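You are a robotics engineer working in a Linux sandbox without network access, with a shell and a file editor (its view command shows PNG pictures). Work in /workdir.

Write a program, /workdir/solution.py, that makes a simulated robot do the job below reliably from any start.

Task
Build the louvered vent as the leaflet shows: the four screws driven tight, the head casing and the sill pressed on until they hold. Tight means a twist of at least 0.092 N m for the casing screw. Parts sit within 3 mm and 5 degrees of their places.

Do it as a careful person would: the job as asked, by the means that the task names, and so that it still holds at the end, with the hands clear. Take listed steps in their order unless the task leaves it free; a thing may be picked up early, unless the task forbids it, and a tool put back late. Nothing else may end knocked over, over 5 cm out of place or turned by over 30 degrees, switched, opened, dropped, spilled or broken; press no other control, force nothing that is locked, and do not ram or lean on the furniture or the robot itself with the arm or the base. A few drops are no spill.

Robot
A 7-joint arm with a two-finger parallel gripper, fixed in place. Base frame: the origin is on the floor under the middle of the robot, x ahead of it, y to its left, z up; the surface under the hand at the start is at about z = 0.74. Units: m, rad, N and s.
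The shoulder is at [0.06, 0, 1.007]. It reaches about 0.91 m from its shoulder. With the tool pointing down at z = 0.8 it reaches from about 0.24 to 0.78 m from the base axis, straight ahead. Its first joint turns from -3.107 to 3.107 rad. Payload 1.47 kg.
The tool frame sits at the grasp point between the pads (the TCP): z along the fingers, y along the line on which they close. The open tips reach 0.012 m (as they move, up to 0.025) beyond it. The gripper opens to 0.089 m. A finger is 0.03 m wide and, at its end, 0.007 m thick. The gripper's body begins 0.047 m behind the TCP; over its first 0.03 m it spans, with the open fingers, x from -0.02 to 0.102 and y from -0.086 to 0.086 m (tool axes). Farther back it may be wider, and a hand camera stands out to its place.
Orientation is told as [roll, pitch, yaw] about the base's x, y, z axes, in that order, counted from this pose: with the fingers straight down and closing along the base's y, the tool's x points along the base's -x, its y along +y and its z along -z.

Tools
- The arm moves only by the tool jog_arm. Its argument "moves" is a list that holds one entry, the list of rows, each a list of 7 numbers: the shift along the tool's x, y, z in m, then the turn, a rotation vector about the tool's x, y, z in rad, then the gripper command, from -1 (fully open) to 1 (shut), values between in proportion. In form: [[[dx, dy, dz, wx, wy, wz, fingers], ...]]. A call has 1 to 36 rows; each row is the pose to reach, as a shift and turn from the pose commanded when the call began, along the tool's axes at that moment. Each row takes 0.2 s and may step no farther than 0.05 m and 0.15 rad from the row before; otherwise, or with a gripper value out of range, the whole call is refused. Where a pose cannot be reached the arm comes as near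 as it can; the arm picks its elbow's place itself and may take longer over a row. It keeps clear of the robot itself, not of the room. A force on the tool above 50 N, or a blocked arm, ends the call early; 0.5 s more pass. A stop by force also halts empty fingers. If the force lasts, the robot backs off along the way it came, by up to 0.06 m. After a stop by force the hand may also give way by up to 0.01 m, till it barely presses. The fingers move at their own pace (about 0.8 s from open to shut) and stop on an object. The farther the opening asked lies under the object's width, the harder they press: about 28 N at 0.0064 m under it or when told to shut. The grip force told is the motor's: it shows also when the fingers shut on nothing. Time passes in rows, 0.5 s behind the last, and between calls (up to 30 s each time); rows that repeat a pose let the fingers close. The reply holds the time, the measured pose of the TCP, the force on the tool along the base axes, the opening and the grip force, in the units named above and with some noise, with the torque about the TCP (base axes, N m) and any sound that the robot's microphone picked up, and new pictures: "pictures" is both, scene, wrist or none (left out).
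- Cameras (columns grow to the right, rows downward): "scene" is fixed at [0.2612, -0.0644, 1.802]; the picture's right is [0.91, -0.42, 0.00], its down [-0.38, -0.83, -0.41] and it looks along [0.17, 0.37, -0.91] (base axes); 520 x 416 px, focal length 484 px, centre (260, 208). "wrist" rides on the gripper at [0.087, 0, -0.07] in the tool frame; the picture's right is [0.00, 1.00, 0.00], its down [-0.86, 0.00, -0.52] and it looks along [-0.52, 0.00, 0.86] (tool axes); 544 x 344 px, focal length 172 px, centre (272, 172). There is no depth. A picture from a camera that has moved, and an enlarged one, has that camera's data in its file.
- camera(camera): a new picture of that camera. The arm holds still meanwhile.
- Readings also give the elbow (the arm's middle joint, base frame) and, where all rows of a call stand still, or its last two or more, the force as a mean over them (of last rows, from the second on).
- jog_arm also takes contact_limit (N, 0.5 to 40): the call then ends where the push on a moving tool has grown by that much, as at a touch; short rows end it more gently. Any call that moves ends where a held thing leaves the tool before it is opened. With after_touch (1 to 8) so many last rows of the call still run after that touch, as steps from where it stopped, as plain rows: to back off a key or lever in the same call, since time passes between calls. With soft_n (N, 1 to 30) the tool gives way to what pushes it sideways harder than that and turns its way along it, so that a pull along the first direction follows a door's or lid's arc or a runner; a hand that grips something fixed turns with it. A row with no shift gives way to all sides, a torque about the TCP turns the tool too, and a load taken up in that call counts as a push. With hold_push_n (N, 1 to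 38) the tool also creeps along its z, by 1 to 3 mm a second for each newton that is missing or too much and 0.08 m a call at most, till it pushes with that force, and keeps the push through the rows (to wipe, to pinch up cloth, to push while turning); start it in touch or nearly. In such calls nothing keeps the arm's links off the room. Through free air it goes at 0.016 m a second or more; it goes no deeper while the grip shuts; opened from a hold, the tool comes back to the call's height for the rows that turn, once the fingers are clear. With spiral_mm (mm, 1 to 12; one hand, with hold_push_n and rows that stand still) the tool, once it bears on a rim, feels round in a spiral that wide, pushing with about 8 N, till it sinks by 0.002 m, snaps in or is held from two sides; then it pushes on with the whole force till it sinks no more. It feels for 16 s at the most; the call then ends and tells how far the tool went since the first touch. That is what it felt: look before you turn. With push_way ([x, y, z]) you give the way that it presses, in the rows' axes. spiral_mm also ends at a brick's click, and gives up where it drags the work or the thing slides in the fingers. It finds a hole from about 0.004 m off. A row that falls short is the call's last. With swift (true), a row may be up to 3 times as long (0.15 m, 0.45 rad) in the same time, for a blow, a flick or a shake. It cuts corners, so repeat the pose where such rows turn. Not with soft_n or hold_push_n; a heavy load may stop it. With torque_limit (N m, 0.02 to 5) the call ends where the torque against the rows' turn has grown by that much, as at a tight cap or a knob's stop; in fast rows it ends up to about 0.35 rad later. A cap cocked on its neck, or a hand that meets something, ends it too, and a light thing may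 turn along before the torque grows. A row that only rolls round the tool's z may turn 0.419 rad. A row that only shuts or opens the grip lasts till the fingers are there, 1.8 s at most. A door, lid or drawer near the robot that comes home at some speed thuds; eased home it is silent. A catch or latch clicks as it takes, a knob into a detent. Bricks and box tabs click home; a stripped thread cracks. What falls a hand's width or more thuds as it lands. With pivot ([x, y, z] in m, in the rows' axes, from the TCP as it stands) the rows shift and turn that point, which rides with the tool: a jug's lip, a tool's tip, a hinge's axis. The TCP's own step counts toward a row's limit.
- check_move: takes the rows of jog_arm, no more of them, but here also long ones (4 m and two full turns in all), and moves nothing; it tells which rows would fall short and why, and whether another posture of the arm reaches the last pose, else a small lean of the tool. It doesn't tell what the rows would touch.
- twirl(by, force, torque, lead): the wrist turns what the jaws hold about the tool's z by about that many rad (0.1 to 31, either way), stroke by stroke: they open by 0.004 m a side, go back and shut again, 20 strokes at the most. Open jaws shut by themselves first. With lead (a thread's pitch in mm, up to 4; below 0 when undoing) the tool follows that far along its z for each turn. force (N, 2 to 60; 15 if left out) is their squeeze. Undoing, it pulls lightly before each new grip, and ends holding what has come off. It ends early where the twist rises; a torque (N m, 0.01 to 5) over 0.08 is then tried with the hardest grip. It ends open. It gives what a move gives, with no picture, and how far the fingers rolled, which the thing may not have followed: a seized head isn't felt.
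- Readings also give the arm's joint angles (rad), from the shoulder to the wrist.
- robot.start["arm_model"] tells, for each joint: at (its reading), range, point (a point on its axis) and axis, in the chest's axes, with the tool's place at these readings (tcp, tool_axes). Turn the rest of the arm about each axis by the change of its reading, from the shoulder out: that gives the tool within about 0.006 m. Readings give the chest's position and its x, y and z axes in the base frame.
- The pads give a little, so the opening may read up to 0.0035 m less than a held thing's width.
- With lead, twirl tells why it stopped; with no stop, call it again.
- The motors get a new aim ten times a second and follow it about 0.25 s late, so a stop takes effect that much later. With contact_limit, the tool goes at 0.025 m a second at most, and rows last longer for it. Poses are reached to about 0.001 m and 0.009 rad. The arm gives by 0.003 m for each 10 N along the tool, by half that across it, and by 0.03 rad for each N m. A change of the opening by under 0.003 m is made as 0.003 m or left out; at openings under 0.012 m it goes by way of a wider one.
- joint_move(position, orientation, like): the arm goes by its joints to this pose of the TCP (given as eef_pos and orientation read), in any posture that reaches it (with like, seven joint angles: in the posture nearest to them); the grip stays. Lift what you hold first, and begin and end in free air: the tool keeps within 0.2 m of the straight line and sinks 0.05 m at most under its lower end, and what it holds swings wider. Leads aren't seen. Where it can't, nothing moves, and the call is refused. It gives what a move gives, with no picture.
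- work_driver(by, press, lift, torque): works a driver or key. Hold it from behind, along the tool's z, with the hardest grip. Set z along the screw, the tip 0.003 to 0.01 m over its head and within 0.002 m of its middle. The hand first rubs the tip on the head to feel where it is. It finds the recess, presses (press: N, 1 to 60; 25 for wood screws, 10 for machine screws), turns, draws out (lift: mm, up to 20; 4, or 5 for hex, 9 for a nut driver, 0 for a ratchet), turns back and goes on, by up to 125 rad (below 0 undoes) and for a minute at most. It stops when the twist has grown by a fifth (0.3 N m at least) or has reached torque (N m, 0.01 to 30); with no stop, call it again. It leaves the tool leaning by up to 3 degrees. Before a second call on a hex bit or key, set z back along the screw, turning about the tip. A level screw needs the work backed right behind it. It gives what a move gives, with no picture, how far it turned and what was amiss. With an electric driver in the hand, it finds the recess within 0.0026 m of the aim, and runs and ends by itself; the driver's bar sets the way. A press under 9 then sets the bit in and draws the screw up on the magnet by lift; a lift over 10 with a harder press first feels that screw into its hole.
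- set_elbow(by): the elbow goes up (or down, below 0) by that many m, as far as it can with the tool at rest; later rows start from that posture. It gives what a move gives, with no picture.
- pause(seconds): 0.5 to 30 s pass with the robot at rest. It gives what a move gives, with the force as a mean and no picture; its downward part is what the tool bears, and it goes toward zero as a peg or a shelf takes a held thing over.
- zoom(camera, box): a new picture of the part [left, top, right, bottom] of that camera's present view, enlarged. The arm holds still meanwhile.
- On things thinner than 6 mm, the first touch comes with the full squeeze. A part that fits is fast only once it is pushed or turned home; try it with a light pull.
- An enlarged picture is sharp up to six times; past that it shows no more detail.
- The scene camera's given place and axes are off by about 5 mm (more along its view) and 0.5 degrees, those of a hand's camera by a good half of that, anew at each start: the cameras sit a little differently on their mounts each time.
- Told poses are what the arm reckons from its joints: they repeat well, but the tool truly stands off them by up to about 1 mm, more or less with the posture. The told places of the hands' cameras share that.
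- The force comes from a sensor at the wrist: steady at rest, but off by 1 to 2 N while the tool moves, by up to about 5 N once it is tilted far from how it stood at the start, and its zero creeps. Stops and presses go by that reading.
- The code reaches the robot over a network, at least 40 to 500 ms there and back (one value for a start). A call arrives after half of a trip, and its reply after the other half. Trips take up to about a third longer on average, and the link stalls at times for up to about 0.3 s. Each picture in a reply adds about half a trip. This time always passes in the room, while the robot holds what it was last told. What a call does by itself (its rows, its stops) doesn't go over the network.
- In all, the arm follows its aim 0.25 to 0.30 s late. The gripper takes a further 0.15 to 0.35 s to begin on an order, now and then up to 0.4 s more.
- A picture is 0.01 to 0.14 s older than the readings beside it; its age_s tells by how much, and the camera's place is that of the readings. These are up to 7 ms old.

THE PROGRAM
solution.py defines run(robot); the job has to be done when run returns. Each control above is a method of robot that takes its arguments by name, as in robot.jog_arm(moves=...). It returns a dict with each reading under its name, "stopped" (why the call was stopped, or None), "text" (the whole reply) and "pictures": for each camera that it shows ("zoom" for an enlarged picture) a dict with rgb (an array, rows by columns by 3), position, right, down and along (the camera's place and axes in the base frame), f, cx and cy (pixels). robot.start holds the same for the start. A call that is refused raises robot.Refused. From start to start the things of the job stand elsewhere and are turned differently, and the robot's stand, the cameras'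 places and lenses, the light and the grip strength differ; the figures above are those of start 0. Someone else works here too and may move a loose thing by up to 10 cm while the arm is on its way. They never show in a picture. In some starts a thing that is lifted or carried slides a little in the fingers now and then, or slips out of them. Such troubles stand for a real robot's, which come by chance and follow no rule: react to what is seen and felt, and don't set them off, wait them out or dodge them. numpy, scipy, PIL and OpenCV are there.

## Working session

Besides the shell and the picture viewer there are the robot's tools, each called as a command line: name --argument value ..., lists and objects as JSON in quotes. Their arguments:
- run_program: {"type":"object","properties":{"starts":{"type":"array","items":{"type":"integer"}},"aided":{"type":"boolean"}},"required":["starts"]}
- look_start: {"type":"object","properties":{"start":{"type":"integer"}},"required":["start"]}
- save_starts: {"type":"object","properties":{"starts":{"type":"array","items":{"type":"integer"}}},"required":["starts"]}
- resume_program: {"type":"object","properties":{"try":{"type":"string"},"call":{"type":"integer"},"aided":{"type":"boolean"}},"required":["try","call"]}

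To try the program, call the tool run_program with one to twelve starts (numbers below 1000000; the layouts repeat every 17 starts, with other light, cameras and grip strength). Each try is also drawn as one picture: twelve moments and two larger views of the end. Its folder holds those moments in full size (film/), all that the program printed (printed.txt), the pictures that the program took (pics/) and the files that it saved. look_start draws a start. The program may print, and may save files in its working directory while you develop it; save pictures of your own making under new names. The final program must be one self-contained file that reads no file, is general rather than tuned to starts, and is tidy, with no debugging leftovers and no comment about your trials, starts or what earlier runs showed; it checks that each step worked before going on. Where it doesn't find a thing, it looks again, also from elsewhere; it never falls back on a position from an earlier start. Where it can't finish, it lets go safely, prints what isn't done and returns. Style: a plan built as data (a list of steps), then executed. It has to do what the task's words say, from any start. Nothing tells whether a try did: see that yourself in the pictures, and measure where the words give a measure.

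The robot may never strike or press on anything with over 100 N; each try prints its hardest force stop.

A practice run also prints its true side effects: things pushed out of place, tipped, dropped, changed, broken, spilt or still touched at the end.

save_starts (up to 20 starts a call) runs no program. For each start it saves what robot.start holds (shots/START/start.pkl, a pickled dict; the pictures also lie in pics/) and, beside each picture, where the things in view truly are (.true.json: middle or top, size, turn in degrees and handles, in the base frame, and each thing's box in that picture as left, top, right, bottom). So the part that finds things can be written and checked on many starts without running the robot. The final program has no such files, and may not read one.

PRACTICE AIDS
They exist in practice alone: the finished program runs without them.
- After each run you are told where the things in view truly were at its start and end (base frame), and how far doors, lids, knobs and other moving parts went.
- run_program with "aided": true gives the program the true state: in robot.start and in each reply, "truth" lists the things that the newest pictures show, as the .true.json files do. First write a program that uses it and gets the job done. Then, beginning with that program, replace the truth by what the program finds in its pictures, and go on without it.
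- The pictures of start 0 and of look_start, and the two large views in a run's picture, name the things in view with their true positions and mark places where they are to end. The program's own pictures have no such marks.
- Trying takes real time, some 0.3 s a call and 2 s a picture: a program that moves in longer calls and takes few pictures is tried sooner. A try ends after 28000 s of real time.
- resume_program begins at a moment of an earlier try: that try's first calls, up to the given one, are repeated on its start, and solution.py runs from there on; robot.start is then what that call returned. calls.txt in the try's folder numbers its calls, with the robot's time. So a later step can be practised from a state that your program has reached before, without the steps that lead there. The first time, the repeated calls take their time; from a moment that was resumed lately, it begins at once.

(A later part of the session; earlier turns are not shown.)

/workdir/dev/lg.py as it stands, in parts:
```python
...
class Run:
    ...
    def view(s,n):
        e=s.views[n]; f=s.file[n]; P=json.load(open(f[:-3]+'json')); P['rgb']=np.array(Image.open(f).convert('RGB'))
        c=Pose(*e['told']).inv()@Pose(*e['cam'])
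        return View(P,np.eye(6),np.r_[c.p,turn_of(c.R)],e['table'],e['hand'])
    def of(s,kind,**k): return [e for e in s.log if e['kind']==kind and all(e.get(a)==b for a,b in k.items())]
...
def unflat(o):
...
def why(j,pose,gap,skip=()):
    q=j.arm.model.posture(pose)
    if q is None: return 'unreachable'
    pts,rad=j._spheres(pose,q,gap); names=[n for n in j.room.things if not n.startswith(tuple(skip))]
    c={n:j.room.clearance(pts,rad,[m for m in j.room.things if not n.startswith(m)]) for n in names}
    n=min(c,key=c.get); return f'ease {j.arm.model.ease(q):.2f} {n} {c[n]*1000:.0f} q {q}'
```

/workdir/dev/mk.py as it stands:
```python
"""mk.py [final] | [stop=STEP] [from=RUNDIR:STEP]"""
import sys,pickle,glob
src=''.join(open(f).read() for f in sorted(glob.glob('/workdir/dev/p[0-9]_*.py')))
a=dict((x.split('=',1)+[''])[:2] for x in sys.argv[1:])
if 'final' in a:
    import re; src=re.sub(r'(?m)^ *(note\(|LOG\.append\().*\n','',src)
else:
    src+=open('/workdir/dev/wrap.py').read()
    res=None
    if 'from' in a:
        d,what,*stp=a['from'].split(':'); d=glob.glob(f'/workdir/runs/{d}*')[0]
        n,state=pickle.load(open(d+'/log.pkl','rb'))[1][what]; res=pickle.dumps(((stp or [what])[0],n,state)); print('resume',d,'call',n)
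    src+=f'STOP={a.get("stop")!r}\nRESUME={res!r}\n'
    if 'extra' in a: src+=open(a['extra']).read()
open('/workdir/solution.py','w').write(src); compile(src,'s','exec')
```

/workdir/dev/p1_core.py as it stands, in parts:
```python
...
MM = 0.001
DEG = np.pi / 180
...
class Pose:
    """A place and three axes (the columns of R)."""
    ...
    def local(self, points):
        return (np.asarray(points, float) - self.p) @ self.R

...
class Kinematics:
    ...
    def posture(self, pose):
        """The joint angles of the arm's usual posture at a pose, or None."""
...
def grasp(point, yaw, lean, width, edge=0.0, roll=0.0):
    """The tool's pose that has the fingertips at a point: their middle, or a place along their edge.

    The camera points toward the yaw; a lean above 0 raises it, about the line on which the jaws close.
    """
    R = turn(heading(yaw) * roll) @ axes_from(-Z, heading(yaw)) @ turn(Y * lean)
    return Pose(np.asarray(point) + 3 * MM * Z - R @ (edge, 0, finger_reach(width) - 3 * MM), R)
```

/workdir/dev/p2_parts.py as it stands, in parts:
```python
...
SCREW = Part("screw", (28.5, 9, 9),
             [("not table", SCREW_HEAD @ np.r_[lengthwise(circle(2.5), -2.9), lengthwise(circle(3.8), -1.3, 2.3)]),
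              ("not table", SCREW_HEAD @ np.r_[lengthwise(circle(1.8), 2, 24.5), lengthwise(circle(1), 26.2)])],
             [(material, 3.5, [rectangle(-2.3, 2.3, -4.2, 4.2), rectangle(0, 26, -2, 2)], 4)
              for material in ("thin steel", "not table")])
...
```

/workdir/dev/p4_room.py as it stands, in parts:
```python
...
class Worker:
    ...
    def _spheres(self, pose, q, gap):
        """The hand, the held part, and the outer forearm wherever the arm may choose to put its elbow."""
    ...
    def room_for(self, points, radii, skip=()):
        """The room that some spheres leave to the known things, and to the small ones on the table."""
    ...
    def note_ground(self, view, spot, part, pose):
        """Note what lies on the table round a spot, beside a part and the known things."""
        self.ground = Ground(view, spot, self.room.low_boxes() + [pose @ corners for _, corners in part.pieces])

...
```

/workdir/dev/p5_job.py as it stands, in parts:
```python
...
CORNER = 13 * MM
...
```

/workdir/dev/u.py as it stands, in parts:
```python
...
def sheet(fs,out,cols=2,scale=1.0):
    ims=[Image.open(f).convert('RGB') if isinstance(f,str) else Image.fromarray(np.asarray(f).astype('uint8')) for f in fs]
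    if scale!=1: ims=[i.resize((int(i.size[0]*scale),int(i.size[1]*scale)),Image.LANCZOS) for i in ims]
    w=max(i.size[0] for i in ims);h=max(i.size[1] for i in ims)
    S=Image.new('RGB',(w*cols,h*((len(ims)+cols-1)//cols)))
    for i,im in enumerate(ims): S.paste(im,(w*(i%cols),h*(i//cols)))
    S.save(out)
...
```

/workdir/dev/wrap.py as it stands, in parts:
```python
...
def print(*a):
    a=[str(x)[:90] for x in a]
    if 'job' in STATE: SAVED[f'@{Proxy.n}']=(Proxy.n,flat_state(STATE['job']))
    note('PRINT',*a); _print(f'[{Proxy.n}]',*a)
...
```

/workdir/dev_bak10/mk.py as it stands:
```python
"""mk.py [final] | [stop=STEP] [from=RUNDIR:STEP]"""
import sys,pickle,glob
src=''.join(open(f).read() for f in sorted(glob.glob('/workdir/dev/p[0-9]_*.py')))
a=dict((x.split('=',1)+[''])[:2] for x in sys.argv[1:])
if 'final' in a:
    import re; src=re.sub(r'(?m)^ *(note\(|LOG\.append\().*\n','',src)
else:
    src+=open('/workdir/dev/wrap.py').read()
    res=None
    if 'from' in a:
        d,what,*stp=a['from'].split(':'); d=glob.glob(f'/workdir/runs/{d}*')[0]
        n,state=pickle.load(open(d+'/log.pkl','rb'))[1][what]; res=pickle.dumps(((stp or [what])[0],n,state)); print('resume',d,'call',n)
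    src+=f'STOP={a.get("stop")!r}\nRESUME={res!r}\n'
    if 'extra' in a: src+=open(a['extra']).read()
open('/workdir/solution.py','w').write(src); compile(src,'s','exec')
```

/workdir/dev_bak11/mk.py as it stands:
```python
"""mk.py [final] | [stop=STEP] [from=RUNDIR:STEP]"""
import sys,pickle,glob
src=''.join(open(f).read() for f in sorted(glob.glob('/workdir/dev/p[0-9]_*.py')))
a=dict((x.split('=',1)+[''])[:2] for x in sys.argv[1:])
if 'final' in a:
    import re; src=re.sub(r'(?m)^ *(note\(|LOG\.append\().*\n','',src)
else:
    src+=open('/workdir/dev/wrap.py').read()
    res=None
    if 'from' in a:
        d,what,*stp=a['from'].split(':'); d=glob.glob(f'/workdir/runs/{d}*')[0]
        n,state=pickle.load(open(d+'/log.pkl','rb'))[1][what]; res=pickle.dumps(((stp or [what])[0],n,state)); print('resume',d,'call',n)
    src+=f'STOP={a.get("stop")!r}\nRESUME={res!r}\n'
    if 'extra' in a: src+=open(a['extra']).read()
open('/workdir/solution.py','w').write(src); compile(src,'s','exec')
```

```bash
cd /workdir/dev; python3 mk.py; cat x113.py
```

```text
_find_at = Job.find_at
_cnt = [0]
def _fa(self, part, spot):
    _cnt[0] += 1
    return None if _cnt[0] <= 1 else _find_at(self, part, spot)
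Job.find_at = _fa
```

run_program --starts '[165,166,172]' --aided false

```text
start 165: the program ran to its end; ended at 1006 s after 500 calls; force stops 0; side effects: none; picture: runs/114_start165/film.png
truly, at the start (base frame, m): louver slat middle [0.161, 0.373, 0.774], turned 45.0 degrees; louver slat middle [0.181, 0.393, 0.774], turned 45.0 degrees; louver slat middle [0.201, 0.413, 0.774], turned 45.0 degrees; louver slat middle [0.221, 0.433, 0.774], turned 45.0 degrees; louver slat middle [0.241, 0.452, 0.774], turned 45.0 degrees; louver slat middle [0.26, 0.472, 0.774], turned 45.0 degrees; louver slat middle [0.28, 0.492, 0.774], turned 45.0 degrees; louver slat middle [0.3, 0.512, 0.774], turned 45.0 degrees; louver slat middle [0.32, 0.532, 0.774], turned 45.0 degrees; side casing middle [0.302, 0.157, 0.746], turned -45.0 degrees; side casing middle [0.439, 0.146, 0.746], turned -42.0 degrees; head casing middle [0.587, -0.011, 0.755], turned -49.0 degrees; dark sill middle [0.643, -0.035, 0.753], turned -45.0 degrees; casing screw middle [0.613, 0.113, 0.743], turned 97.0 degrees; casing screw middle [0.726, -0.18, 0.743], turned -11.0 degrees; casing screw middle [0.626, -0.133, 0.743], turned -117.0 degrees
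truly, at the end (base frame, m): louver slat middle [0.419, 0.366, 0.767], turned 135.0 degrees; louver slat middle [0.577, 0.208, 0.767], turned -45.0 degrees; louver slat middle [0.558, 0.228, 0.767], turned -45.0 degrees; louver slat middle [0.538, 0.248, 0.767], turned -45.0 degrees; louver slat middle [0.518, 0.268, 0.767], turned -45.0 degrees; louver slat middle [0.499, 0.287, 0.767], turned -45.0 degrees; louver slat middle [0.478, 0.307, 0.767], turned -45.0 degrees; louver slat middle [0.459, 0.327, 0.767], turned -45.0 degrees; louver slat middle [0.439, 0.347, 0.767], turned -45.0 degrees; side casing middle [0.446, 0.235, 0.796], turned -45.0 degrees; side casing middle [0.551, 0.339, 0.796], turned -45.0 degrees; head casing middle [0.587, -0.011, 0.755], turned -49.0 degrees; dark sill middle [0.643, -0.035, 0.753], turned -45.0 degrees; casing screw middle [0.613, 0.113, 0.743], turned 97.0 degrees; casing screw middle [0.477, 0.414, 0.803], turned -62.0 degrees; electric cross screwdriver middle [0.7, 0.144, 0.899], turned -37.0 degrees
[330] stand screw 2: no way to take or shift the screw
[346] stand screw 2: no way to take or shift the screw
[351] stand screw 2: no way to take or shift the screw
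[356] stand screw 2: no way to take or shift the screw
[438] stand screw 4: no way to take or shift the screw
[448] stand screw 4: no way to take or shift the screw
[454] stand screw 4: no way to take or shift the screw
[459] stand screw 4: no way to take or shift the screw
[464] stand screw 4: no way to take or shift the screw
[477] stand screw 4: no way to take or shift the screw
[482] stand screw 4: no way to take or shift the screw
[488] stand screw 4: no way to take or shift the screw
[493] stand screw 4: no way to take or shift the screw
[498] stand screw 4: no way to take or shift the screw
[500] Not done: stand screw 4, drive screw 1, drive screw 2, drive screw 3, drive screw 4, put the driver

start 166: the program ran to its end; ended at 999 s after 591 calls; force stops 0; side effects: none; picture: runs/114_start166/film.png
truly, at the start (base frame, m): louver slat middle [0.055, 0.479, 0.774], turned 45.0 degrees; louver slat middle [0.075, 0.499, 0.774], turned 45.0 degrees; louver slat middle [0.095, 0.519, 0.774], turned 45.0 degrees; louver slat middle [0.115, 0.539, 0.774], turned 45.0 degrees; louver slat middle [0.134, 0.559, 0.774], turned 45.0 degrees; louver slat middle [0.154, 0.578, 0.774], turned 45.0 degrees; louver slat middle [0.174, 0.598, 0.774], turned 45.0 degrees; louver slat middle [0.194, 0.618, 0.774], turned 45.0 degrees; louver slat middle [0.214, 0.638, 0.774], turned 45.0 degrees; side casing middle [0.254, 0.204, 0.746], turned -48.0 degrees; side casing middle [0.3, 0.302, 0.746], turned -46.0 degrees; head casing middle [0.48, 0.165, 0.755], turned -45.0 degrees; dark sill middle [0.551, 0.045, 0.753], turned -39.0 degrees; casing screw middle [0.452, 0.055, 0.743], turned -36.0 degrees; casing screw middle [0.495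, 0.087, 0.743], turned -98.0 degrees; electric cross screwdriver middle [0.629, 0.278, 0.899], turned -55.0 degrees
truly, at the end (base frame, m): louver slat middle [0.314, 0.472, 0.767], turned -45.0 degrees; louver slat middle [0.472, 0.313, 0.767], turned -45.0 degrees; louver slat middle [0.452, 0.333, 0.767], turned -45.0 degrees; louver slat middle [0.433, 0.354, 0.767], turned -45.0 degrees; louver slat middle [0.413, 0.373, 0.767], turned -45.0 degrees; louver slat middle [0.393, 0.393, 0.767], turned -45.0 degrees; louver slat middle [0.373, 0.413, 0.767], turned -45.0 degrees; louver slat middle [0.353, 0.432, 0.767], turned -45.0 degrees; louver slat middle [0.334, 0.453, 0.767], turned -45.0 degrees; side casing middle [0.445, 0.445, 0.796], turned -45.0 degrees; side casing middle [0.341, 0.34, 0.796], turned 135.0 degrees; head casing middle [0.51, 0.276, 0.805], turned -45.0 degrees; dark sill middle [0.283, 0.503, 0.804], turned -45.0 degrees; vent frame middle [0.393, 0.393, 0.769], turned -45.0 degrees; electric cross screwdriver middle [0.628, 0.275, 0.899], turned -55.0 degrees; way bar (green end pushed in: it drives in; red: o middle [0.625, 0.274, 0.848], slid to 0.005 (shut -0.005, open 0.005)
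truly, parts that move: way bar (green end pushed in: it drives in; red: o slides from -5 (shut) to 5 (open) mm: 5 at the start, 5 to 5 on the way, 5 at the end; electric cross screwdriver shaft turns from 0 (shut) to 360 (open) degrees: -15.9 at the start, -7537.6 to -15.9 on the way, -7537.6 at the end
[591] The vent is built.

start 172: the program ran to its end; ended at 1385 s after 686 calls; force stops 0; side effects: none; picture: runs/114_start172/film.png
truly, at the start (base frame, m): louver slat middle [0.197, 0.479, 0.774], turned 45.0 degrees; louver slat middle [0.216, 0.499, 0.774], turned 45.0 degrees; louver slat middle [0.236, 0.519, 0.774], turned 45.0 degrees; louver slat middle [0.256, 0.539, 0.774], turned 45.0 degrees; louver slat middle [0.276, 0.559, 0.774], turned 45.0 degrees; louver slat middle [0.296, 0.578, 0.774], turned 45.0 degrees; louver slat middle [0.315, 0.598, 0.774], turned 45.0 degrees; louver slat middle [0.335, 0.618, 0.774], turned 45.0 degrees; louver slat middle [0.355, 0.638, 0.774], turned 45.0 degrees; side casing middle [0.376, 0.235, 0.746], turned -45.0 degrees; side casing middle [0.365, 0.328, 0.746], turned -50.0 degrees; head casing middle [0.704, 0.172, 0.755], turned -45.0 degrees; dark sill middle [0.744, 0.078, 0.753], turned -50.0 degrees; casing screw middle [0.512, 0.176, 0.743], turned -58.0 degrees; electric cross screwdriver middle [0.852, 0.286, 0.899], turned -24.0 degrees; vent frame middle [0.534, 0.392, 0.769], turned -45.0 degrees
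truly, at the end (base frame, m): louver slat middle [0.455, 0.472, 0.767], turned -45.0 degrees; louver slat middle [0.614, 0.314, 0.767], turned -45.0 degrees; louver slat middle [0.594, 0.333, 0.767], turned -45.0 degrees; louver slat middle [0.574, 0.353, 0.767], turned -45.0 degrees; louver slat middle [0.555, 0.373, 0.767], turned -45.0 degrees; louver slat middle [0.534, 0.393, 0.767], turned -45.0 degrees; louver slat middle [0.515, 0.413, 0.767], turned -45.0 degrees; louver slat middle [0.495, 0.432, 0.767], turned -45.0 degrees; louver slat middle [0.475, 0.452, 0.767], turned -45.0 degrees; side casing middle [0.587, 0.445, 0.796], turned 135.0 degrees; side casing middle [0.482, 0.341, 0.796], turned 135.0 degrees; head casing middle [0.651, 0.276, 0.805], turned -45.0 degrees; dark sill middle [0.424, 0.503, 0.804], turned -45.0 degrees; vent frame middle [0.535, 0.393, 0.769], turned -45.0 degrees; vent leaflet middle [0.633, 0.612, 0.873], turned -43.0 degrees; electric cross screwdriver middle [0.855, 0.285, 0.899], turned -19.0 degrees
truly, parts that move: way bar (green end pushed in: it drives in; red: o slides from -5 (shut) to 5 (open) mm: 5 at the start, 5 to 5 on the way, 5 at the end; electric cross screwdriver shaft turns from 0 (shut) to 360 (open) degrees: -0.2 at the start, -5718.9 to -0.2 on the way, -5718.9 at the end
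[327] stand screw 1: the fingers missed the screw
[686] The vent is built.
```

```bash
cd /workdir; grep -n "== stand screw 4" runs/114_start165/log.txt; awk '/== stand screw 4/,0' runs/114_start165/log.txt | cut -c1-200 | head -50; python3 dev/lg.py 3 114_start165 436-437; cat dev/u.py | head -40
```

```text
249:[422] == stand screw 4 t 812.8
[422] == stand screw 4 t 812.8
[424]    search thin steel [('0.24', 345, -161), ('0.23', 435, -239), ('0.20', 389, -188)]
[425]    fit screw share 0.00 at [ 344.6 -161.4    0. ] d [0. 0. 0.] [0. 0. 0.]
[425]    fit screw share 0.00 at [ 355. -182.    0.] d [0. 0. 0.] [0. 0. 0.]
[427]    search thin steel [('0.38', 296, -72), ('0.37', 281, -250), ('0.35', 292, -130), ('0.35', 286, -198)]
[428]    search thin steel [('0.31', 297, -49), ('0.23', 423, -43), ('0.20', 321, -24), ('0.19', 423, -191)]
[429]    search thin steel [('0.50', 199, -54), ('0.37', 295, -72), ('0.34', 293, -107), ('0.27', 210, -25)]
[430]    search thin steel [('0.46', 199, -54), ('0.24', 210, -25), ('0.23', 294, -100), ('0.22', 173, -186)]
[431]    search thin steel [('0.40', 281, -250), ('0.32', 285, -216), ('0.23', 245, -244), ('0.22', 115, -196)]
[432]    search thin steel [('0.39', 281, -250), ('0.32', 286, -204), ('0.19', 341, -226), ('0.19', 248, -244)]
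[433]    search thin steel [('0.20', 602, -170), ('0.19', 423, -191), ('0.19', 341, -226), ('0.18', 578, -138)]
[435]    search thin steel [('0.46', 199, -53), ('0.39', 296, -76), ('0.36', 285, -209)]
[436]    fit screw share 0.37 at [296.6 -76.3   0. ] d [ 0.2 -0.6  0. ] [0.  0.  0.5]
[436]    fit screw share 0.39 at [297.9 -53.5   0. ] d [ 0.1 -0.   0. ] [0.  0.  1.4]
[437]    fit screw share 1.00 at [200.1 -53.4   0. ] d [-0.1 -1.1  0. ] [0.  0.  3.6]
[437]    fit screw share 0.46 at [207.6 -31.6   0. ] d [0.1 0.3 0. ] [0.  0.  0.8]
[438] PRINT stand screw 4: no way to take or shift the screw
[441]    search thin steel [('0.39', 282, -245), ('0.36', 292, -122), ('0.35', 286, -192)]
[442]    fit screw share 0.40 at [ 281.7 -243.     0. ] d [2.4 0.6 0. ] [0.  0.  0.3]
[442]    fit screw share 0.37 at [ 285.1 -221.8    0. ] d [-0.7  0.8  0. ] [0.  0.  0.9]
[443]    fit screw share 0.10 at [ 293.1 -117.7    0. ] d [ 4.1 -1.2  0. ] [0.  0.  0.3]
[443]    fit screw share 0.06 at [294.7 -97.1   0. ] d [-1.7  0.9  0. ] [0.  0.  1.5]
[444]    fit screw share 0.11 at [ 287.4 -190.9    0. ] d [ 0.9 -0.8  0. ] [ 0.  0. -0.]
[444]    fit screw share 0.11 at [ 289.7 -161.9    0. ] d [-6.9  0.5  0. ] [0.  0.  1.2]
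[446]    search thin steel [('0.42', 281, -254), ('0.40', 296, -72), ('0.36', 286, -199)]
[447]    fit screw share 0.49 at [ 280.7 -251.4    0. ] d [2.5 0.4 0. ] [0.  0.  0.6]
[447]    fit screw share 0.39 at [ 284.2 -230.5    0. ] d [-0.6 -0.3  0. ] [0.  0.  5.1]
[448] PRINT stand screw 4: no way to take or shift the screw
[451]    search thin steel [('0.40', 296, -68), ('0.40', 281, -249), ('0.36', 286, -195)]
[452]    fit screw share 0.15 at [ 287.2 -192.5    0. ] d [ 2.1 -0.5  0. ] [0.  0.  0.2]
[452]    fit screw share 0.06 at [ 288.3 -180.     0. ] d [8.5 0.5 0. ] [0.  0.  0.8]
[453]    fit screw share 0.40 at [297.  -67.3   0. ] d [ 0.7 -1.1  0. ] [0.  0.  0.4]
[453]    fit screw share 0.45 at [297.2 -46.8   0. ] d [ 1.8 -0.7  0. ] [0.  0.  2.2]
[454] PRINT stand screw 4: no way to take or shift the screw
[457]    search thin steel [('0.40', 199, -54), ('0.32', 305, -54), ('0.30', 154, -94)]
[458]    fit screw share 1.00 at [200.3 -53.4   0. ] d [ 0.6 -1.1  0. ] [0.  0.  3.7]
[458]    fit screw share 0.57 at [207.2 -31.5   0. ] d [-0.5 -0.4  0. ] [0.  0.  3.4]
[459] PRINT stand screw 4: no way to take or shift the screw
[462]    search thin steel [('0.45', 199, -54), ('0.41', 281, -255), ('0.39', 295, -74)]
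[463]    fit screw share 0.93 at [199.8 -53.3   0. ] d [ 0.5 -0.6  0. ] [0. 0. 3.]
[463]    fit screw share 0.45 at [207.7 -31.8   0. ] d [-0.4  0.2  0. ] [ 0.   0.  -0.5]
[464] PRINT stand screw 4: no way to take or shift the screw
[467]    search thin steel [('0.32', 293, -75), ('0.27', 214, -146), ('0.26', 283, -202), ('0.24', 291, -105)]
[468]    search thin steel [('0.22', 420, -42), ('0.19', 338, -27), ('0.18', 389, 51), ('0.18', 389, -43)]
[469]    search thin steel [('0.28', 295, -51), ('0.23', 260, -51), ('0.22', 378, 130), ('0.21', 293, -81)]
[470]    search thin steel [('0.47', 199, -54), ('0.30', 295, -51), ('0.29', 49, -93), ('0.29', 82, -93)]
[471]    search thin steel [('0.27', 284, -199), ('0.22', 212, -279), ('0.22', 226, -165), ('0.21', 287, -168)]
[472]    search thin steel [('0.23', 282, -220), ('0.19', 391, -188), ('0.19', 422, -192), ('0.19', 341, -227)]
[473]    search thin steel [('0.19', 422, -192), ('0.19', 602, -83), ('0.19', 391, -188), ('0.18', 602, -141)]
[475]    search thin steel [('0.45', 199, -53), ('0.36', 295, -76), ('0.36', 286, -202)]
from PIL import Image
import numpy as np, pickle, json, glob
def sheet(fs,out,cols=2,scale=1.0):
    ims=[Image.open(f).convert('RGB') if isinstance(f,str) else Image.fromarray(np.asarray(f).astype('uint8')) for f in fs]
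    if scale!=1: ims=[i.resize((int(i.size[0]*scale),int(i.size[1]*scale)),Image.LANCZOS) for i in ims]
    w=max(i.size[0] for i in ims);h=max(i.size[1] for i in ims)
    S=Image.new('RGB',(w*cols,h*((len(ims)+cols-1)//cols)))
    for i,im in enumerate(ims): S.paste(im,(w*(i%cols),h*(i//cols)))
    S.save(out)
import cv2
def grid(im,o2,res,step=0.01):
    im=im.copy(); h,w=im.shape[:2]
    for i in range(-160,161):
        x=(i*step-o2[0])/res+(w-1)/2
        if 0<=x<w: cv2.line(im,(int(round(x)),0),(int(round(x)),12),(255,0,0),1); cv2.putText(im,str(int(round(i*step*1000))),(int(x)+2,24),0,0.4,(255,0,0),1)
    for i in range(-200,201):
        y=-(i*step-o2[1])/res+(h-1)/2
        if 0<=y<h: cv2.line(im,(0,int(round(y))),(12,int(round(y))),(255,0,0),1); cv2.putText(im,str(int(round(i*step*1000))),(14,int(y)+4),0,0.4,(255,0,0),1)
    return im
```

View /workdir/pics/a.png

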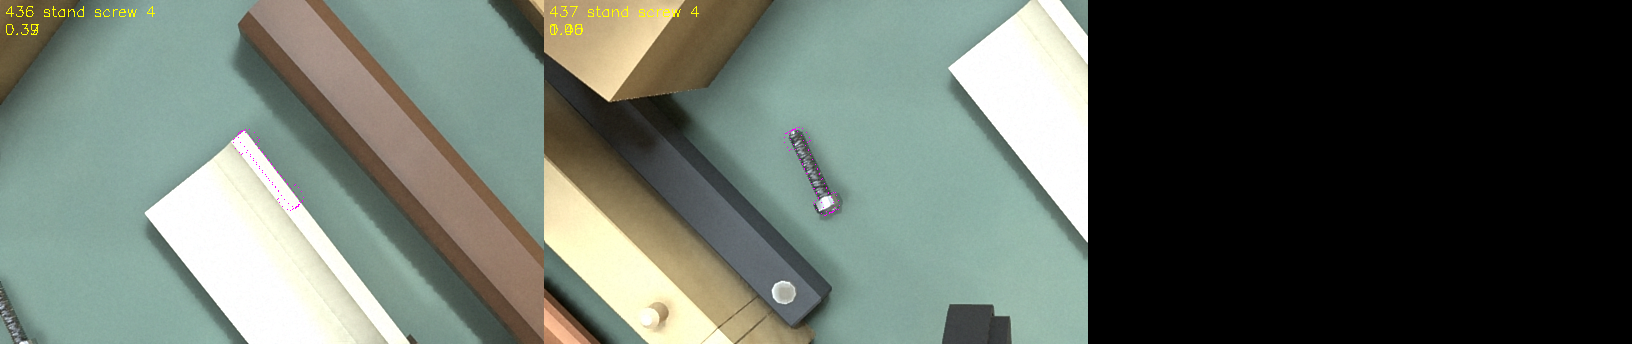

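```bash
cd /workdir/dev; cat > t80.py <<'E'
__name__='x'; exec(open('/workdir/dev/lg.py').read())
note=lambda *a:None
r=Run('114_start165'); j=unflat(r.saved['@438'][1]); j.eye.arm=j.arm
e=[e for e in r.of('fit') if e['n']==437][0]; pose=Pose(*e['out'])
for n,(p,m,h) in j.room.things.items():
    if n.startswith(('stand','driver','hand','leaf','screw')): print(n,j.frame.local(p.p)*1000,np.degrees(p.yaw-j.frame.yaw),(m*1000).ravel(),(h*1000).ravel())
print('screw',j.frame.local(pose.p)*1000,np.degrees(pose.yaw-j.frame.yaw))
v=r.view(438); j.tried=[]
j.note_ground(v,pose.p,SCREW,pose)
cv2.imwrite('/workdir/pics/b.png',np.hstack([cv2.resize(v.rgb[...,::-1],(508,321)),np.dstack([np.uint8(np.clip(j.ground.distance[::-1]*1000*10,0,255))]*3)]))
for skew, way, lean in product((0, 25, -25), (0, 180), (0, 20, -20, 40, 55)):
    across = abs(np.sin(skew * DEG))
    point, gap = pose @ (0.0115 * across * X), SCREW.width + 6 * MM + 0.02 * across
    edge=-CORNER*np.sign(lean)
    grip = grasp(point, pose.yaw + (skew + way) * DEG, lean * DEG, SCREW.width, edge)
    q=j.arm.model.posture(grip)
    print(skew,way,lean,why(j,grip,gap,['table','litter']).split(' q ')[0], None if q is None else np.array(j.room_for(*j._spheres(grip,q,gap),['table']))*1000)
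E
python3 t80.py
```

```text
leaflet [ 0.7 97.5  0. ] -0.03269262632260132 [-105.   30.  150.] [295.  30. 150.]
leaflet's foot [ 0.6 -0.5  0. ] -0.03269262632260132 [-105.  299.    5.] [295. 201.   5.]
stand [246.5  40.8  -3.2] -0.1257915708482662 [42.  0. 35.] [97. 90. 35.]
hand driver [246.5  40.8  -3.2] -0.1257915708482662 [72.5  0.  99. ] [27.5 70.  99. ]
driver [246.5  40.8   4. ] 98.39031230723593 [  0.    0.  140.5] [22.  22.  80.5]
screw 0 [-104.5   74.1   63. ] 44.88484465831699 [0. 0. 8.] [5. 5. 8.]
screw 1 [105.4  74.2  63. ] 44.88484465831699 [0. 0. 8.] [5. 5. 8.]
screw 2 [-105.1  -73.5   63. ] 44.88484465831699 [0. 0. 8.] [5. 5. 8.]
screw [200.1 -53.4   0. ] 72.46555897219503
0 0 0 ease 0.54 driver -26 [-26.3  26.5]
0 0 20 ease 0.03 stand -19 [-18.6  26.4]
0 0 -20 ease 0.84 driver -38 [-37.6  24.6]
0 0 40 ease -0.33 frame's casing -74 -17 [-16.9  18. ]
0 0 55 ease -0.69 frame's casing -74 -17 [-17.2   0.8]
0 180 0 ease 0.20 stand -8 [-7.9 26.5]
0 180 20 ease 0.12 driver -38 [-37.6  24.6]
0 180 -20 ease 0.03 stand -19 [-18.6  21.9]
0 180 40 unreachable None
0 180 55 unreachable None
25 0 0 ease 0.55 stand -19 [-18.9  24.3]
25 0 20 ease 0.23 stand -26 [-26.1  22.1]
25 0 -20 ease 0.81 stand -22 [-21.8  28.8]
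25 0 40 ease 0.33 stand -25 [-24.7  13.1]
25 0 55 ease 0.05 stand -20 [-19.7   3.3]
25 180 0 ease 0.55 stand -19 [-18.9  24.3]
25 180 20 ease 0.43 stand -22 [-21.8  28.8]
25 180 -20 ease 0.23 stand -26 [-26.1  22.1]
25 180 40 ease 0.38 stand -34 [-34.1  30.2]
25 180 55 unreachable None
-25 0 0 ease 0.55 driver -22 [-21.5  26.6]
-25 0 20 ease -0.00 stand -18 [-18.5  27.2]
-25 0 -20 ease 0.87 driver -30 [-29.9  22.8]
-25 0 40 ease -0.66 stand -15 [-15.3  11.5]
-25 0 55 ease -1.13 frame's casing -74 -16 [-16.3  -0.1]
-25 180 0 ease 0.07 stand -11 [-10.9  26.6]
-25 180 20 ease 0.03 driver -30 [-29.9  22.8]
-25 180 -20 ease -0.00 stand -18 [-18.5  23. ]
-25 180 40 unreachable None
-25 180 55 unreachable None
```

View /workdir/pics/b.png

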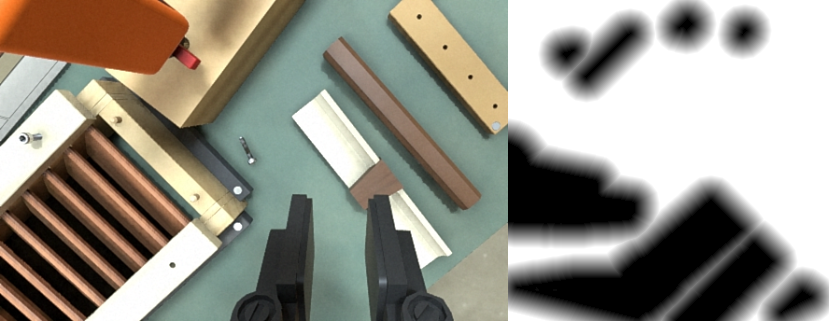

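```bash
cd /workdir; grep -h -A12 "== find the drivers" runs/114_start165/log.txt | cut -c1-160; python3 - <<'E'
import glob,re
out=[]
for f in sorted(glob.glob('/workdir/runs/*/log.txt')):
    b=int(f.split('/')[3].split('_')[0])
    if b<70: continue
    t=open(f).read()
    m=re.findall(r"\[(\d+)\]\s+search not blue \[\('([\d.]+)', (-?\d+), (-?\d+)\)",t)
    if m: out.append((f.split('/')[3],[(x[0],x[1]) for x in m]))
print(len(out))
import numpy as np
sc=np.array([float(x[1]) for _,m in out for x in m]); print(np.percentile(sc,[0,5,10,25,50,75,100]))
for n,m in out:
    if any(float(x[1])<0.36 for x in m): print(n,m)
E
```

```text
[8] == find the drivers t 11.3
[10]    search not orange [('0.51', 242, 43)]
[11]    fit driver share 0.63 at [243.7  44.8   7.2] d [ 1.2 -2.1  0.2] [-0.6 -0.5  1.6]
[11]    search not blue [('0.28', 321, 54)]
[11] == measure the frame t 14.8
[13]    hole [-102.8   77.6   49.3]
[14]    hole [107.6  77.9  49.3]
[15]    hole [-102.7  -70.4   49.3]
[16]    hole [107.5 -70.4  49.3]
[16]    cal [-1.3 -2.4 -0.3  2.9 -0.  -0.1 -0.  -0.2  0.2  0.3 -0.1 -0.1 -0.1] frame [499.1 286.2 736.3] -44.99 miss 0.03
[18]    hole [-105.9   73.5   49.3]
[20]    hole [-105.8  -74.4   49.3]
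[21]    hole [104.7 -74.3  49.3]
83
[0.28 0.38 0.41 0.44 0.46 0.48 0.56]
082_start84 [('11', '0.35'), ('435', '0.34')]
114_start165 [('11', '0.28')]
```

```bash
cd /workdir; S=1.3 python3 dev/lg.py 2 114_start165 10 082_start84 10 108_start162 10 108_start155 10
```

```text
Traceback (most recent call last):
  File "/workdir/dev/lg.py", line 40, in <module>
    else: ims.append(r.pic(int(a)))
                     ~~~~~^^^^^^^^
  File "/workdir/dev/lg.py", line 18, in pic
    v=s.view(n); im=v.rgb.copy()
  File "/workdir/dev/lg.py", line 12, in view
    e=s.views[n]; f=s.file[n]; P=json.load(open(f[:-3]+'json')); P['rgb']=np.array(Image.open(f).convert('RGB'))
      ~~~~~~~^^^
KeyError: 10
```

View /workdir/pics/a.png

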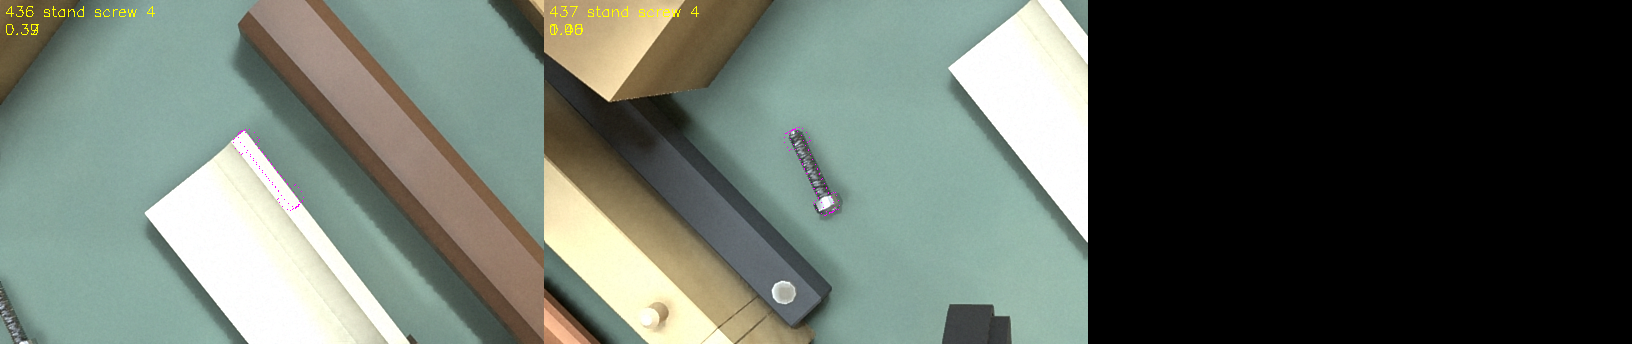

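```bash
cd /workdir; S=1.3 python3 dev/lg.py 2 114_start165 10 114_start166 9-11 2>&1 | tail -2
```

```text
(no output)
```

View /workdir/pics/a.png

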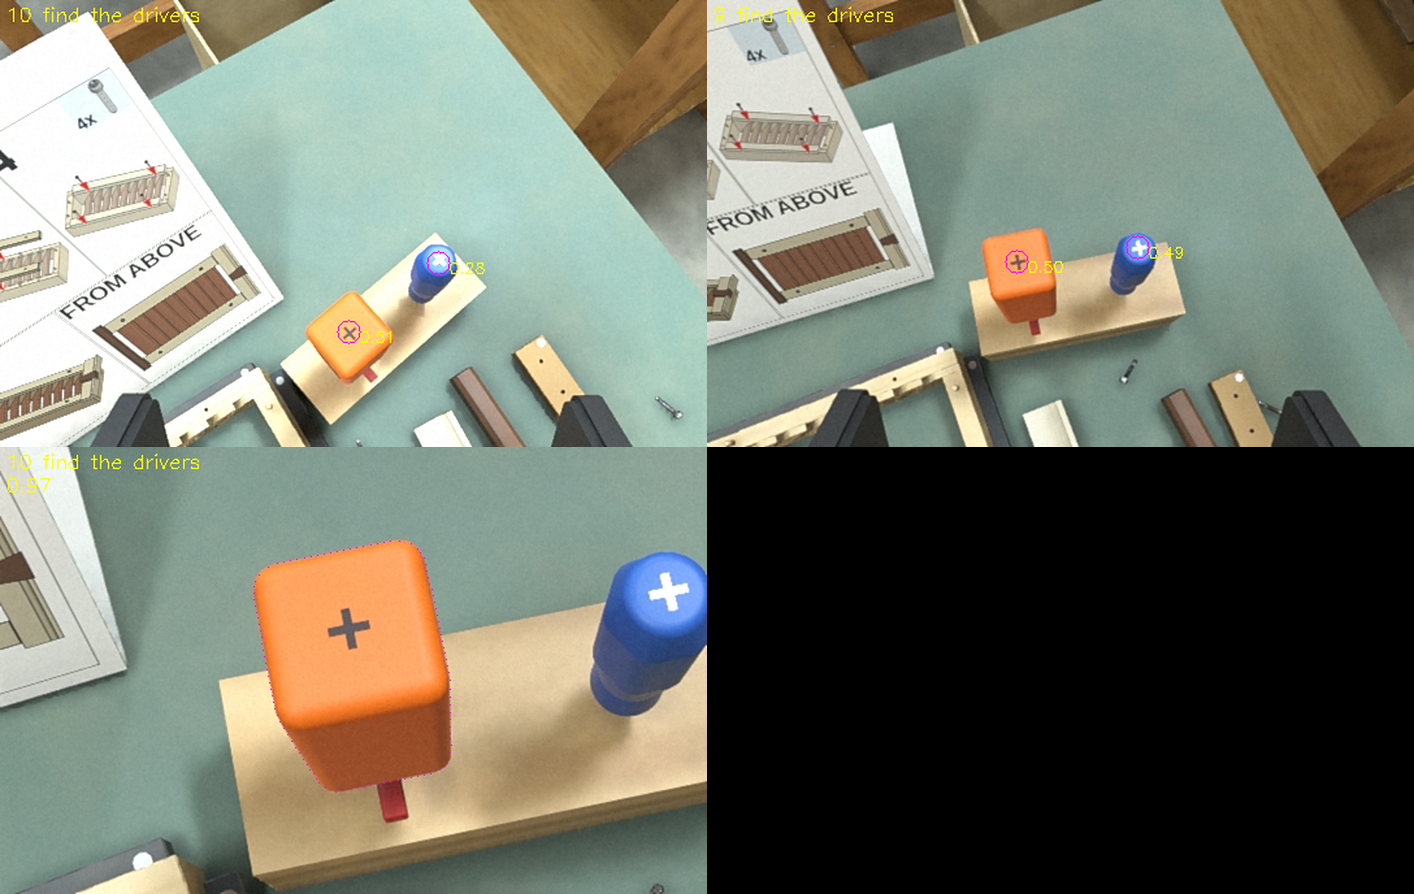

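```bash
cd /workdir; python3 - <<'E'
import glob,re,collections
C=collections.Counter(); n=0; fails=[]
for d in sorted(glob.glob('runs/*_start*')):
    b=int(d.split('/')[1].split('_')[0])
    if b<58: continue
    try: t=open(d+'/printed.txt').read(); c=open(d+'/calls.txt').read().count('\n')
    except: continue
    if not('vent is built' in t or 'Not done' in t): continue
    n+=1
    msgs={re.sub(r'^(\[\d+\] )?[^:]*: ','',l)[:60] for l in t.splitlines() if ': ' in l and 'Not done' not in l}
    for m in msgs: C[m]+=1
    if 'Not done' in t: fails.append((d[5:],[re.sub(r'^\[\d+\] ','',l)[:70] for l in t.splitlines()][0:1],[re.sub(r'^\[\d+\] ','',l)[:70] for l in t.splitlines()][-2]))
    if 'side casing slipped' in t: print('CASING',d,'built' if 'is built' in t else 'FAIL')
print(n)
for m,k in C.most_common(22): print(k,m)
for f in fails: print(f)
E
```

```text
CASING runs/061_start34 builtTraceback (most recent call last):
  File "<stdin>", line 12, in <module>
IndexError: list index out of range
```

```bash
cd /workdir; python3 - <<'E'
import glob,re,collections
C=collections.Counter(); n=0; fails=[]
for d in sorted(glob.glob('runs/*_start*')):
    b=int(d.split('/')[1].split('_')[0])
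    if b<58: continue
    try: t=open(d+'/printed.txt').read(); c=open(d+'/calls.txt').read().count('\n')
    except: continue
    if not('vent is built' in t or 'Not done' in t): continue
    n+=1
    msgs={re.sub(r'^(\[\d+\] )?[^:]*: ','',l)[:60] for l in t.splitlines() if ': ' in l and 'Not done' not in l}
    for m in msgs: C[m]+=1
    L=[re.sub(r'^\[\d+\] ','',l)[:60] for l in t.splitlines()]
    if 'Not done' in t: fails.append((d[5:],L[0],L[-2:-1]))
    if 'side casing slipped' in t: print('CASING',d,'built' if 'is built' in t else 'FAIL')
print(n)
for m,k in C.most_common(22): print(k,m)
for f in fails: print(f)
E
```

```text
CASING runs/061_start34 built
CASING runs/066_start51 built
CASING runs/069_start70 built
CASING runs/082_start81 built
CASING runs/084_start90 built
CASING runs/084_start93 built
CASING runs/091_start121 built
CASING runs/098_start113 FAIL
CASING runs/101_start134 built
CASING runs/108_start156 built
CASING runs/108_start161 built
CASING runs/113_start172 FAIL
176
21 the fingers missed the screw
18 the side casing is no longer seen where it was
12 the screw is no longer seen where it was
12 the screw slipped out of the fingers
12 the side casing slipped out of the fingers
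11 the fingers missed the side casing
10 no way to take or shift the screw
9 the screw is not tight
6 the screw does not come to lie where it can be taken
6 the sill slipped out of the fingers
5 the arm was stopped on its way: fell short
5 toppled on purpose
4 the head casing slipped out of the fingers
4 the sill is no longer seen where it was
3 the slat slipped out of the fingers
3 no screw was found
3 the slat does not go into its grooves
3 the slat is not home in its grooves
2 no sill was found
2 the sill did not snap home
2 the sill does not go onto its pegs
2 the arm was stopped on its way: stopped in row 2: the held t
('058_start29', "check the far side casing: the casing's hole is not over the", ['check the near side casing: no way to look there'])
('058_start32', 'stand screw 3: the screw slipped out of the fingers', ['stand screw 4: no way to take or shift the screw'])
('059_start32', 'stand screw 4: no way to take or shift the screw', ['stand screw 4: no way to take or shift the screw'])
('060_start32', 'stand screw 4: the screw does not come to lie where it can b', ['stand screw 4: the screw does not come to lie where it can b'])
('061_start36', 'drive screw 3: the screw is not tight', ['drive screw 4: the screw is not tight'])
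('061_start38', 'slat 2: the slat slipped out of the fingers', ['press the sill: the sill did not snap home'])
('061_start50', 'stand screw 2: the screw does not come to lie where it can b', ['stand screw 4: no screw was found'])
('062_start42', 'Not done: drive screw 3 and the steps after it', [])
('063_start42', 'Not done: put the driver back and the steps after it', [])
('064_start37', 'Not done: put the driver back and the steps after it', [])
('065_start37', 'Not done: set the sill on and the steps after it', [])
('066_start61', 'press the head casing: the head casing did not snap home', ['press the head casing: the head casing did not snap home'])
('067_start61', 'sill: the sill does not go onto its pegs', ['sill: the sill is not on the frame'])
('068_start61', 'sill: the sill slipped out of the fingers', ['sill: no sill was found'])
('070_start74', 'sill: no way to roll', ['sill: no way to roll'])
('077_start61', 'sill: toppled on purpose', ['sill: no way to fetch the sill'])
('087_start106', 'stand screw 4: the screw does not come to lie where it can b', ['stand screw 4: no way to take or shift the screw'])
('091_start111', 'slat 5: the slat is not home in its grooves', ['slat 5: the part is caught where it lies'])
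('091_start118', 'stand screw 3: no way to take or shift the screw', ['stand screw 4: no way to take or shift the screw'])
('092_start118', 'far side casing: the side casing is no longer seen where it ', ['stand screw 4: no way to take or shift the screw'])
('098_start113', 'far side casing: the side casing slipped out of the fingers', ['far side casing: no way to take or shift the side casing'])
('101_start139', 'stand screw 2: no way to take or shift the screw', ['stand screw 3: no way to take or shift the screw'])
('104_start148', "measure the frame: the frame's holes could not be measured", ['slat 9: the slat does not come to lie where it can be taken'])
('106_start142', 'touch 0 -73 -2.52 table 739.10 [-0.3 -0.3  0.7]', ['measure the frame: there is no room for the hand'])
('106_start148', 'touch 0 -73 -4.37 table 739.30 [0.4 0.1 0.7]', ['measure the frame: there is no room for the hand'])
('113_start165', 'stand screw 2: no way to take or shift the screw', ['stand screw 4: no way to take or shift the screw'])
('113_start166', 'stand screw 4: the screw slipped out of the fingers', ['stand screw 4: no way to take or shift the screw'])
('113_start172', 'near side casing: the side casing slipped out of the fingers', ['near side casing: the side casing does not go onto its pegs'])
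('114_start165', 'stand screw 2: no way to take or shift the screw', ['stand screw 4: no way to take or shift the screw'])
```

```bash
cd /workdir; awk '{printf "%s:%s ", $1, substr($4,1,1)}' runs/113_start166/calls.txt | tr ' ' '\n' | tail -175 | tr '\n' ' '; echo; ls runs/113_start166/pics/*.png | tail -130 | xargs -n1 basename | cut -c1-3 | tr '\n' ' '; python3 - <<'E'
import sys; sys.path.insert(0,'/workdir/dev')
from u import *
fs=sorted(glob.glob('/workdir/runs/113_start166/pics/*.png'))
sheet(fs[-2:],'/workdir/pics/a.png',2,1.4)
E
```

```text
410:z 411:z 412:z 413:j 414:z 415:z 416:z 417:j 418:z 419:z 420:z 421:j 422:z 423:j 424:z 425:z 426:z 427:z 428:z 429:z 430:z 431:j 432:z 433:j 434:j 435:j 436:z 437:z 438:z 439:z 440:z 441:z 442:z 443:j 444:j 445:z 446:j 447:z 448:z 449:z 450:z 451:z 452:z 453:z 454:j 455:z 456:j 457:z 458:j 459:z 460:j 461:z 462:z 463:z 464:j 465:j 466:z 467:z 468:z 469:z 470:z 471:z 472:z 473:j 474:z 475:z 476:z 477:j 478:z 479:z 480:z 481:j 482:z 483:z 484:z 485:j 486:j 487:j 488:j 489:j 490:j 491:j 492:j 493:j 494:j 495:z 496:j 497:z 498:j 499:z 500:z 501:z 502:j 503:j 504:z 505:z 506:z 507:j 508:z 509:z 510:z 511:z 512:z 513:z 514:z 515:j 516:z 517:j 518:z 519:z 520:z 521:j 522:j 523:z 524:z 525:z 526:z 527:z 528:z 529:z 530:j 531:z 532:j 533:z 534:j 535:z 536:z 537:z 538:j 539:j 540:z 541:z 542:z 543:j 544:j 545:z 546:z 547:z 548:j 549:j 550:j 551:j 552:j 553:j 554:j 555:z 556:z 557:z 558:j 559:j 560:z 561:z 562:z 563:j 564:j 565:z 566:z 567:z 568:j 569:j 570:z 571:j 572:z 573:z 574:z 575:z 576:z 577:z 578:z 579:j 580:z 581:z 582:z 583:j 584:j 
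401 404 423 425 426 427 430 441 442 445 447 449 450 451 453 454 455 456 457 458 459 461 462 463 465 466 467 469 471 472 473 474 476 477 478 480 484 485 486 487 488 489 490 493 495 496 497 498 499 500 501 503 505 507 509 510 512 515 516 517 518 519 520 521 523 524 525 527 528 529 531 532 533 545 547 549 550 551 554 555 556 558 559 560 562 563 564 565 567 569 570 571 574 575 576 577 578 579 580 582 584 586 587 588 592 593 594 597 598 599 608 609 610 613 614 615 618 619 621 624 626 627 628 629 630 631 632 634 635 636 
```

View /workdir/pics/a.png

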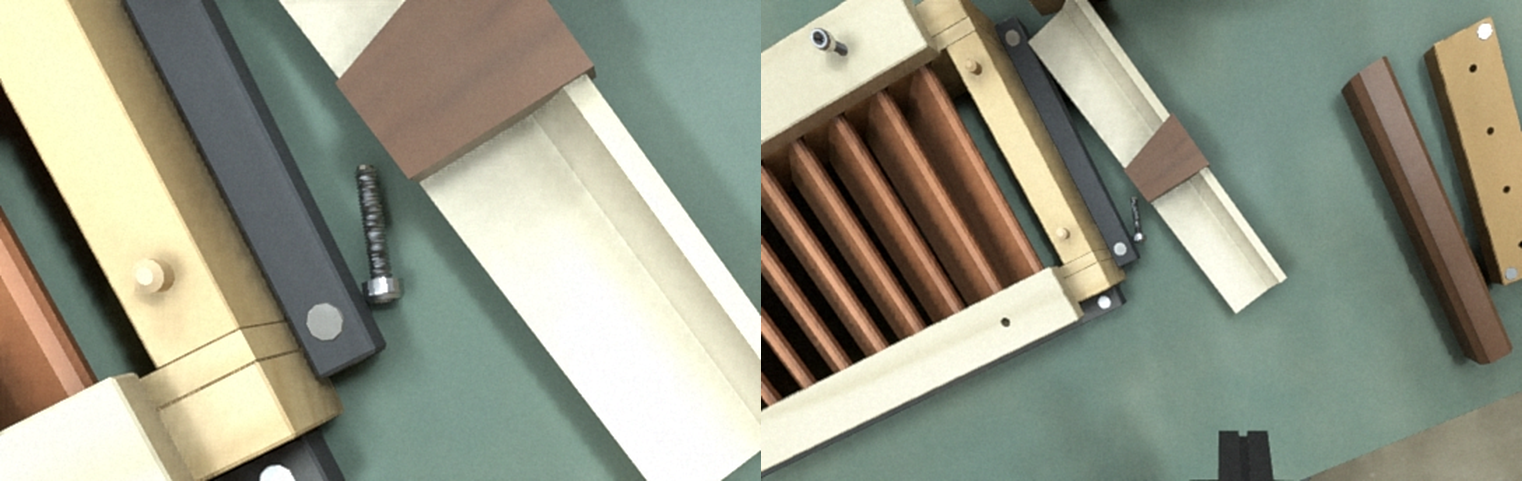

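```bash
cd /workdir; python3 - <<'E'
import sys; sys.path.insert(0,'/workdir/dev')
from u import *
fs=sorted(glob.glob('/workdir/runs/113_start166/pics/*.png'))[1:]
fs=[f for f in fs if not f.split('/')[-1].startswith('000')]
calls=[l.split() for l in open('/workdir/runs/113_start166/calls.txt')]
z=[int(c[0]) for c in calls if c[-1] in('zoom','camera')]
print(len(z),len(fs))
m=dict(zip(z,fs))
print(''.join(c[-1][0] for c in calls[340:420]))
want=[n for n in z if 355<n<400]+[478,483,484,495,499,500,501,540,541,542,546,547,555,557]
print(want)
ims=[]
for n in want:
    im=np.array(Image.open(m[n]).convert('RGB')); cv2.putText(im,str(n),(5,30),0,1,(255,255,0),2); ims.append(im)
sheet(ims,'/workdir/pics/a.png',6,0.55)
E
```

```text
220 220
jjjjjjjjjzjzjzzzjjzjjjjjjjjjjjjjjjjjzjzzzjjzjjjjjjjjjzzjjzjzjzzzjzzzzzzzjzzzjzzz
[356, 359, 377, 379, 380, 381, 384, 394, 395, 398, 478, 483, 484, 495, 499, 500, 501, 540, 541, 542, 546, 547, 555, 557]
```

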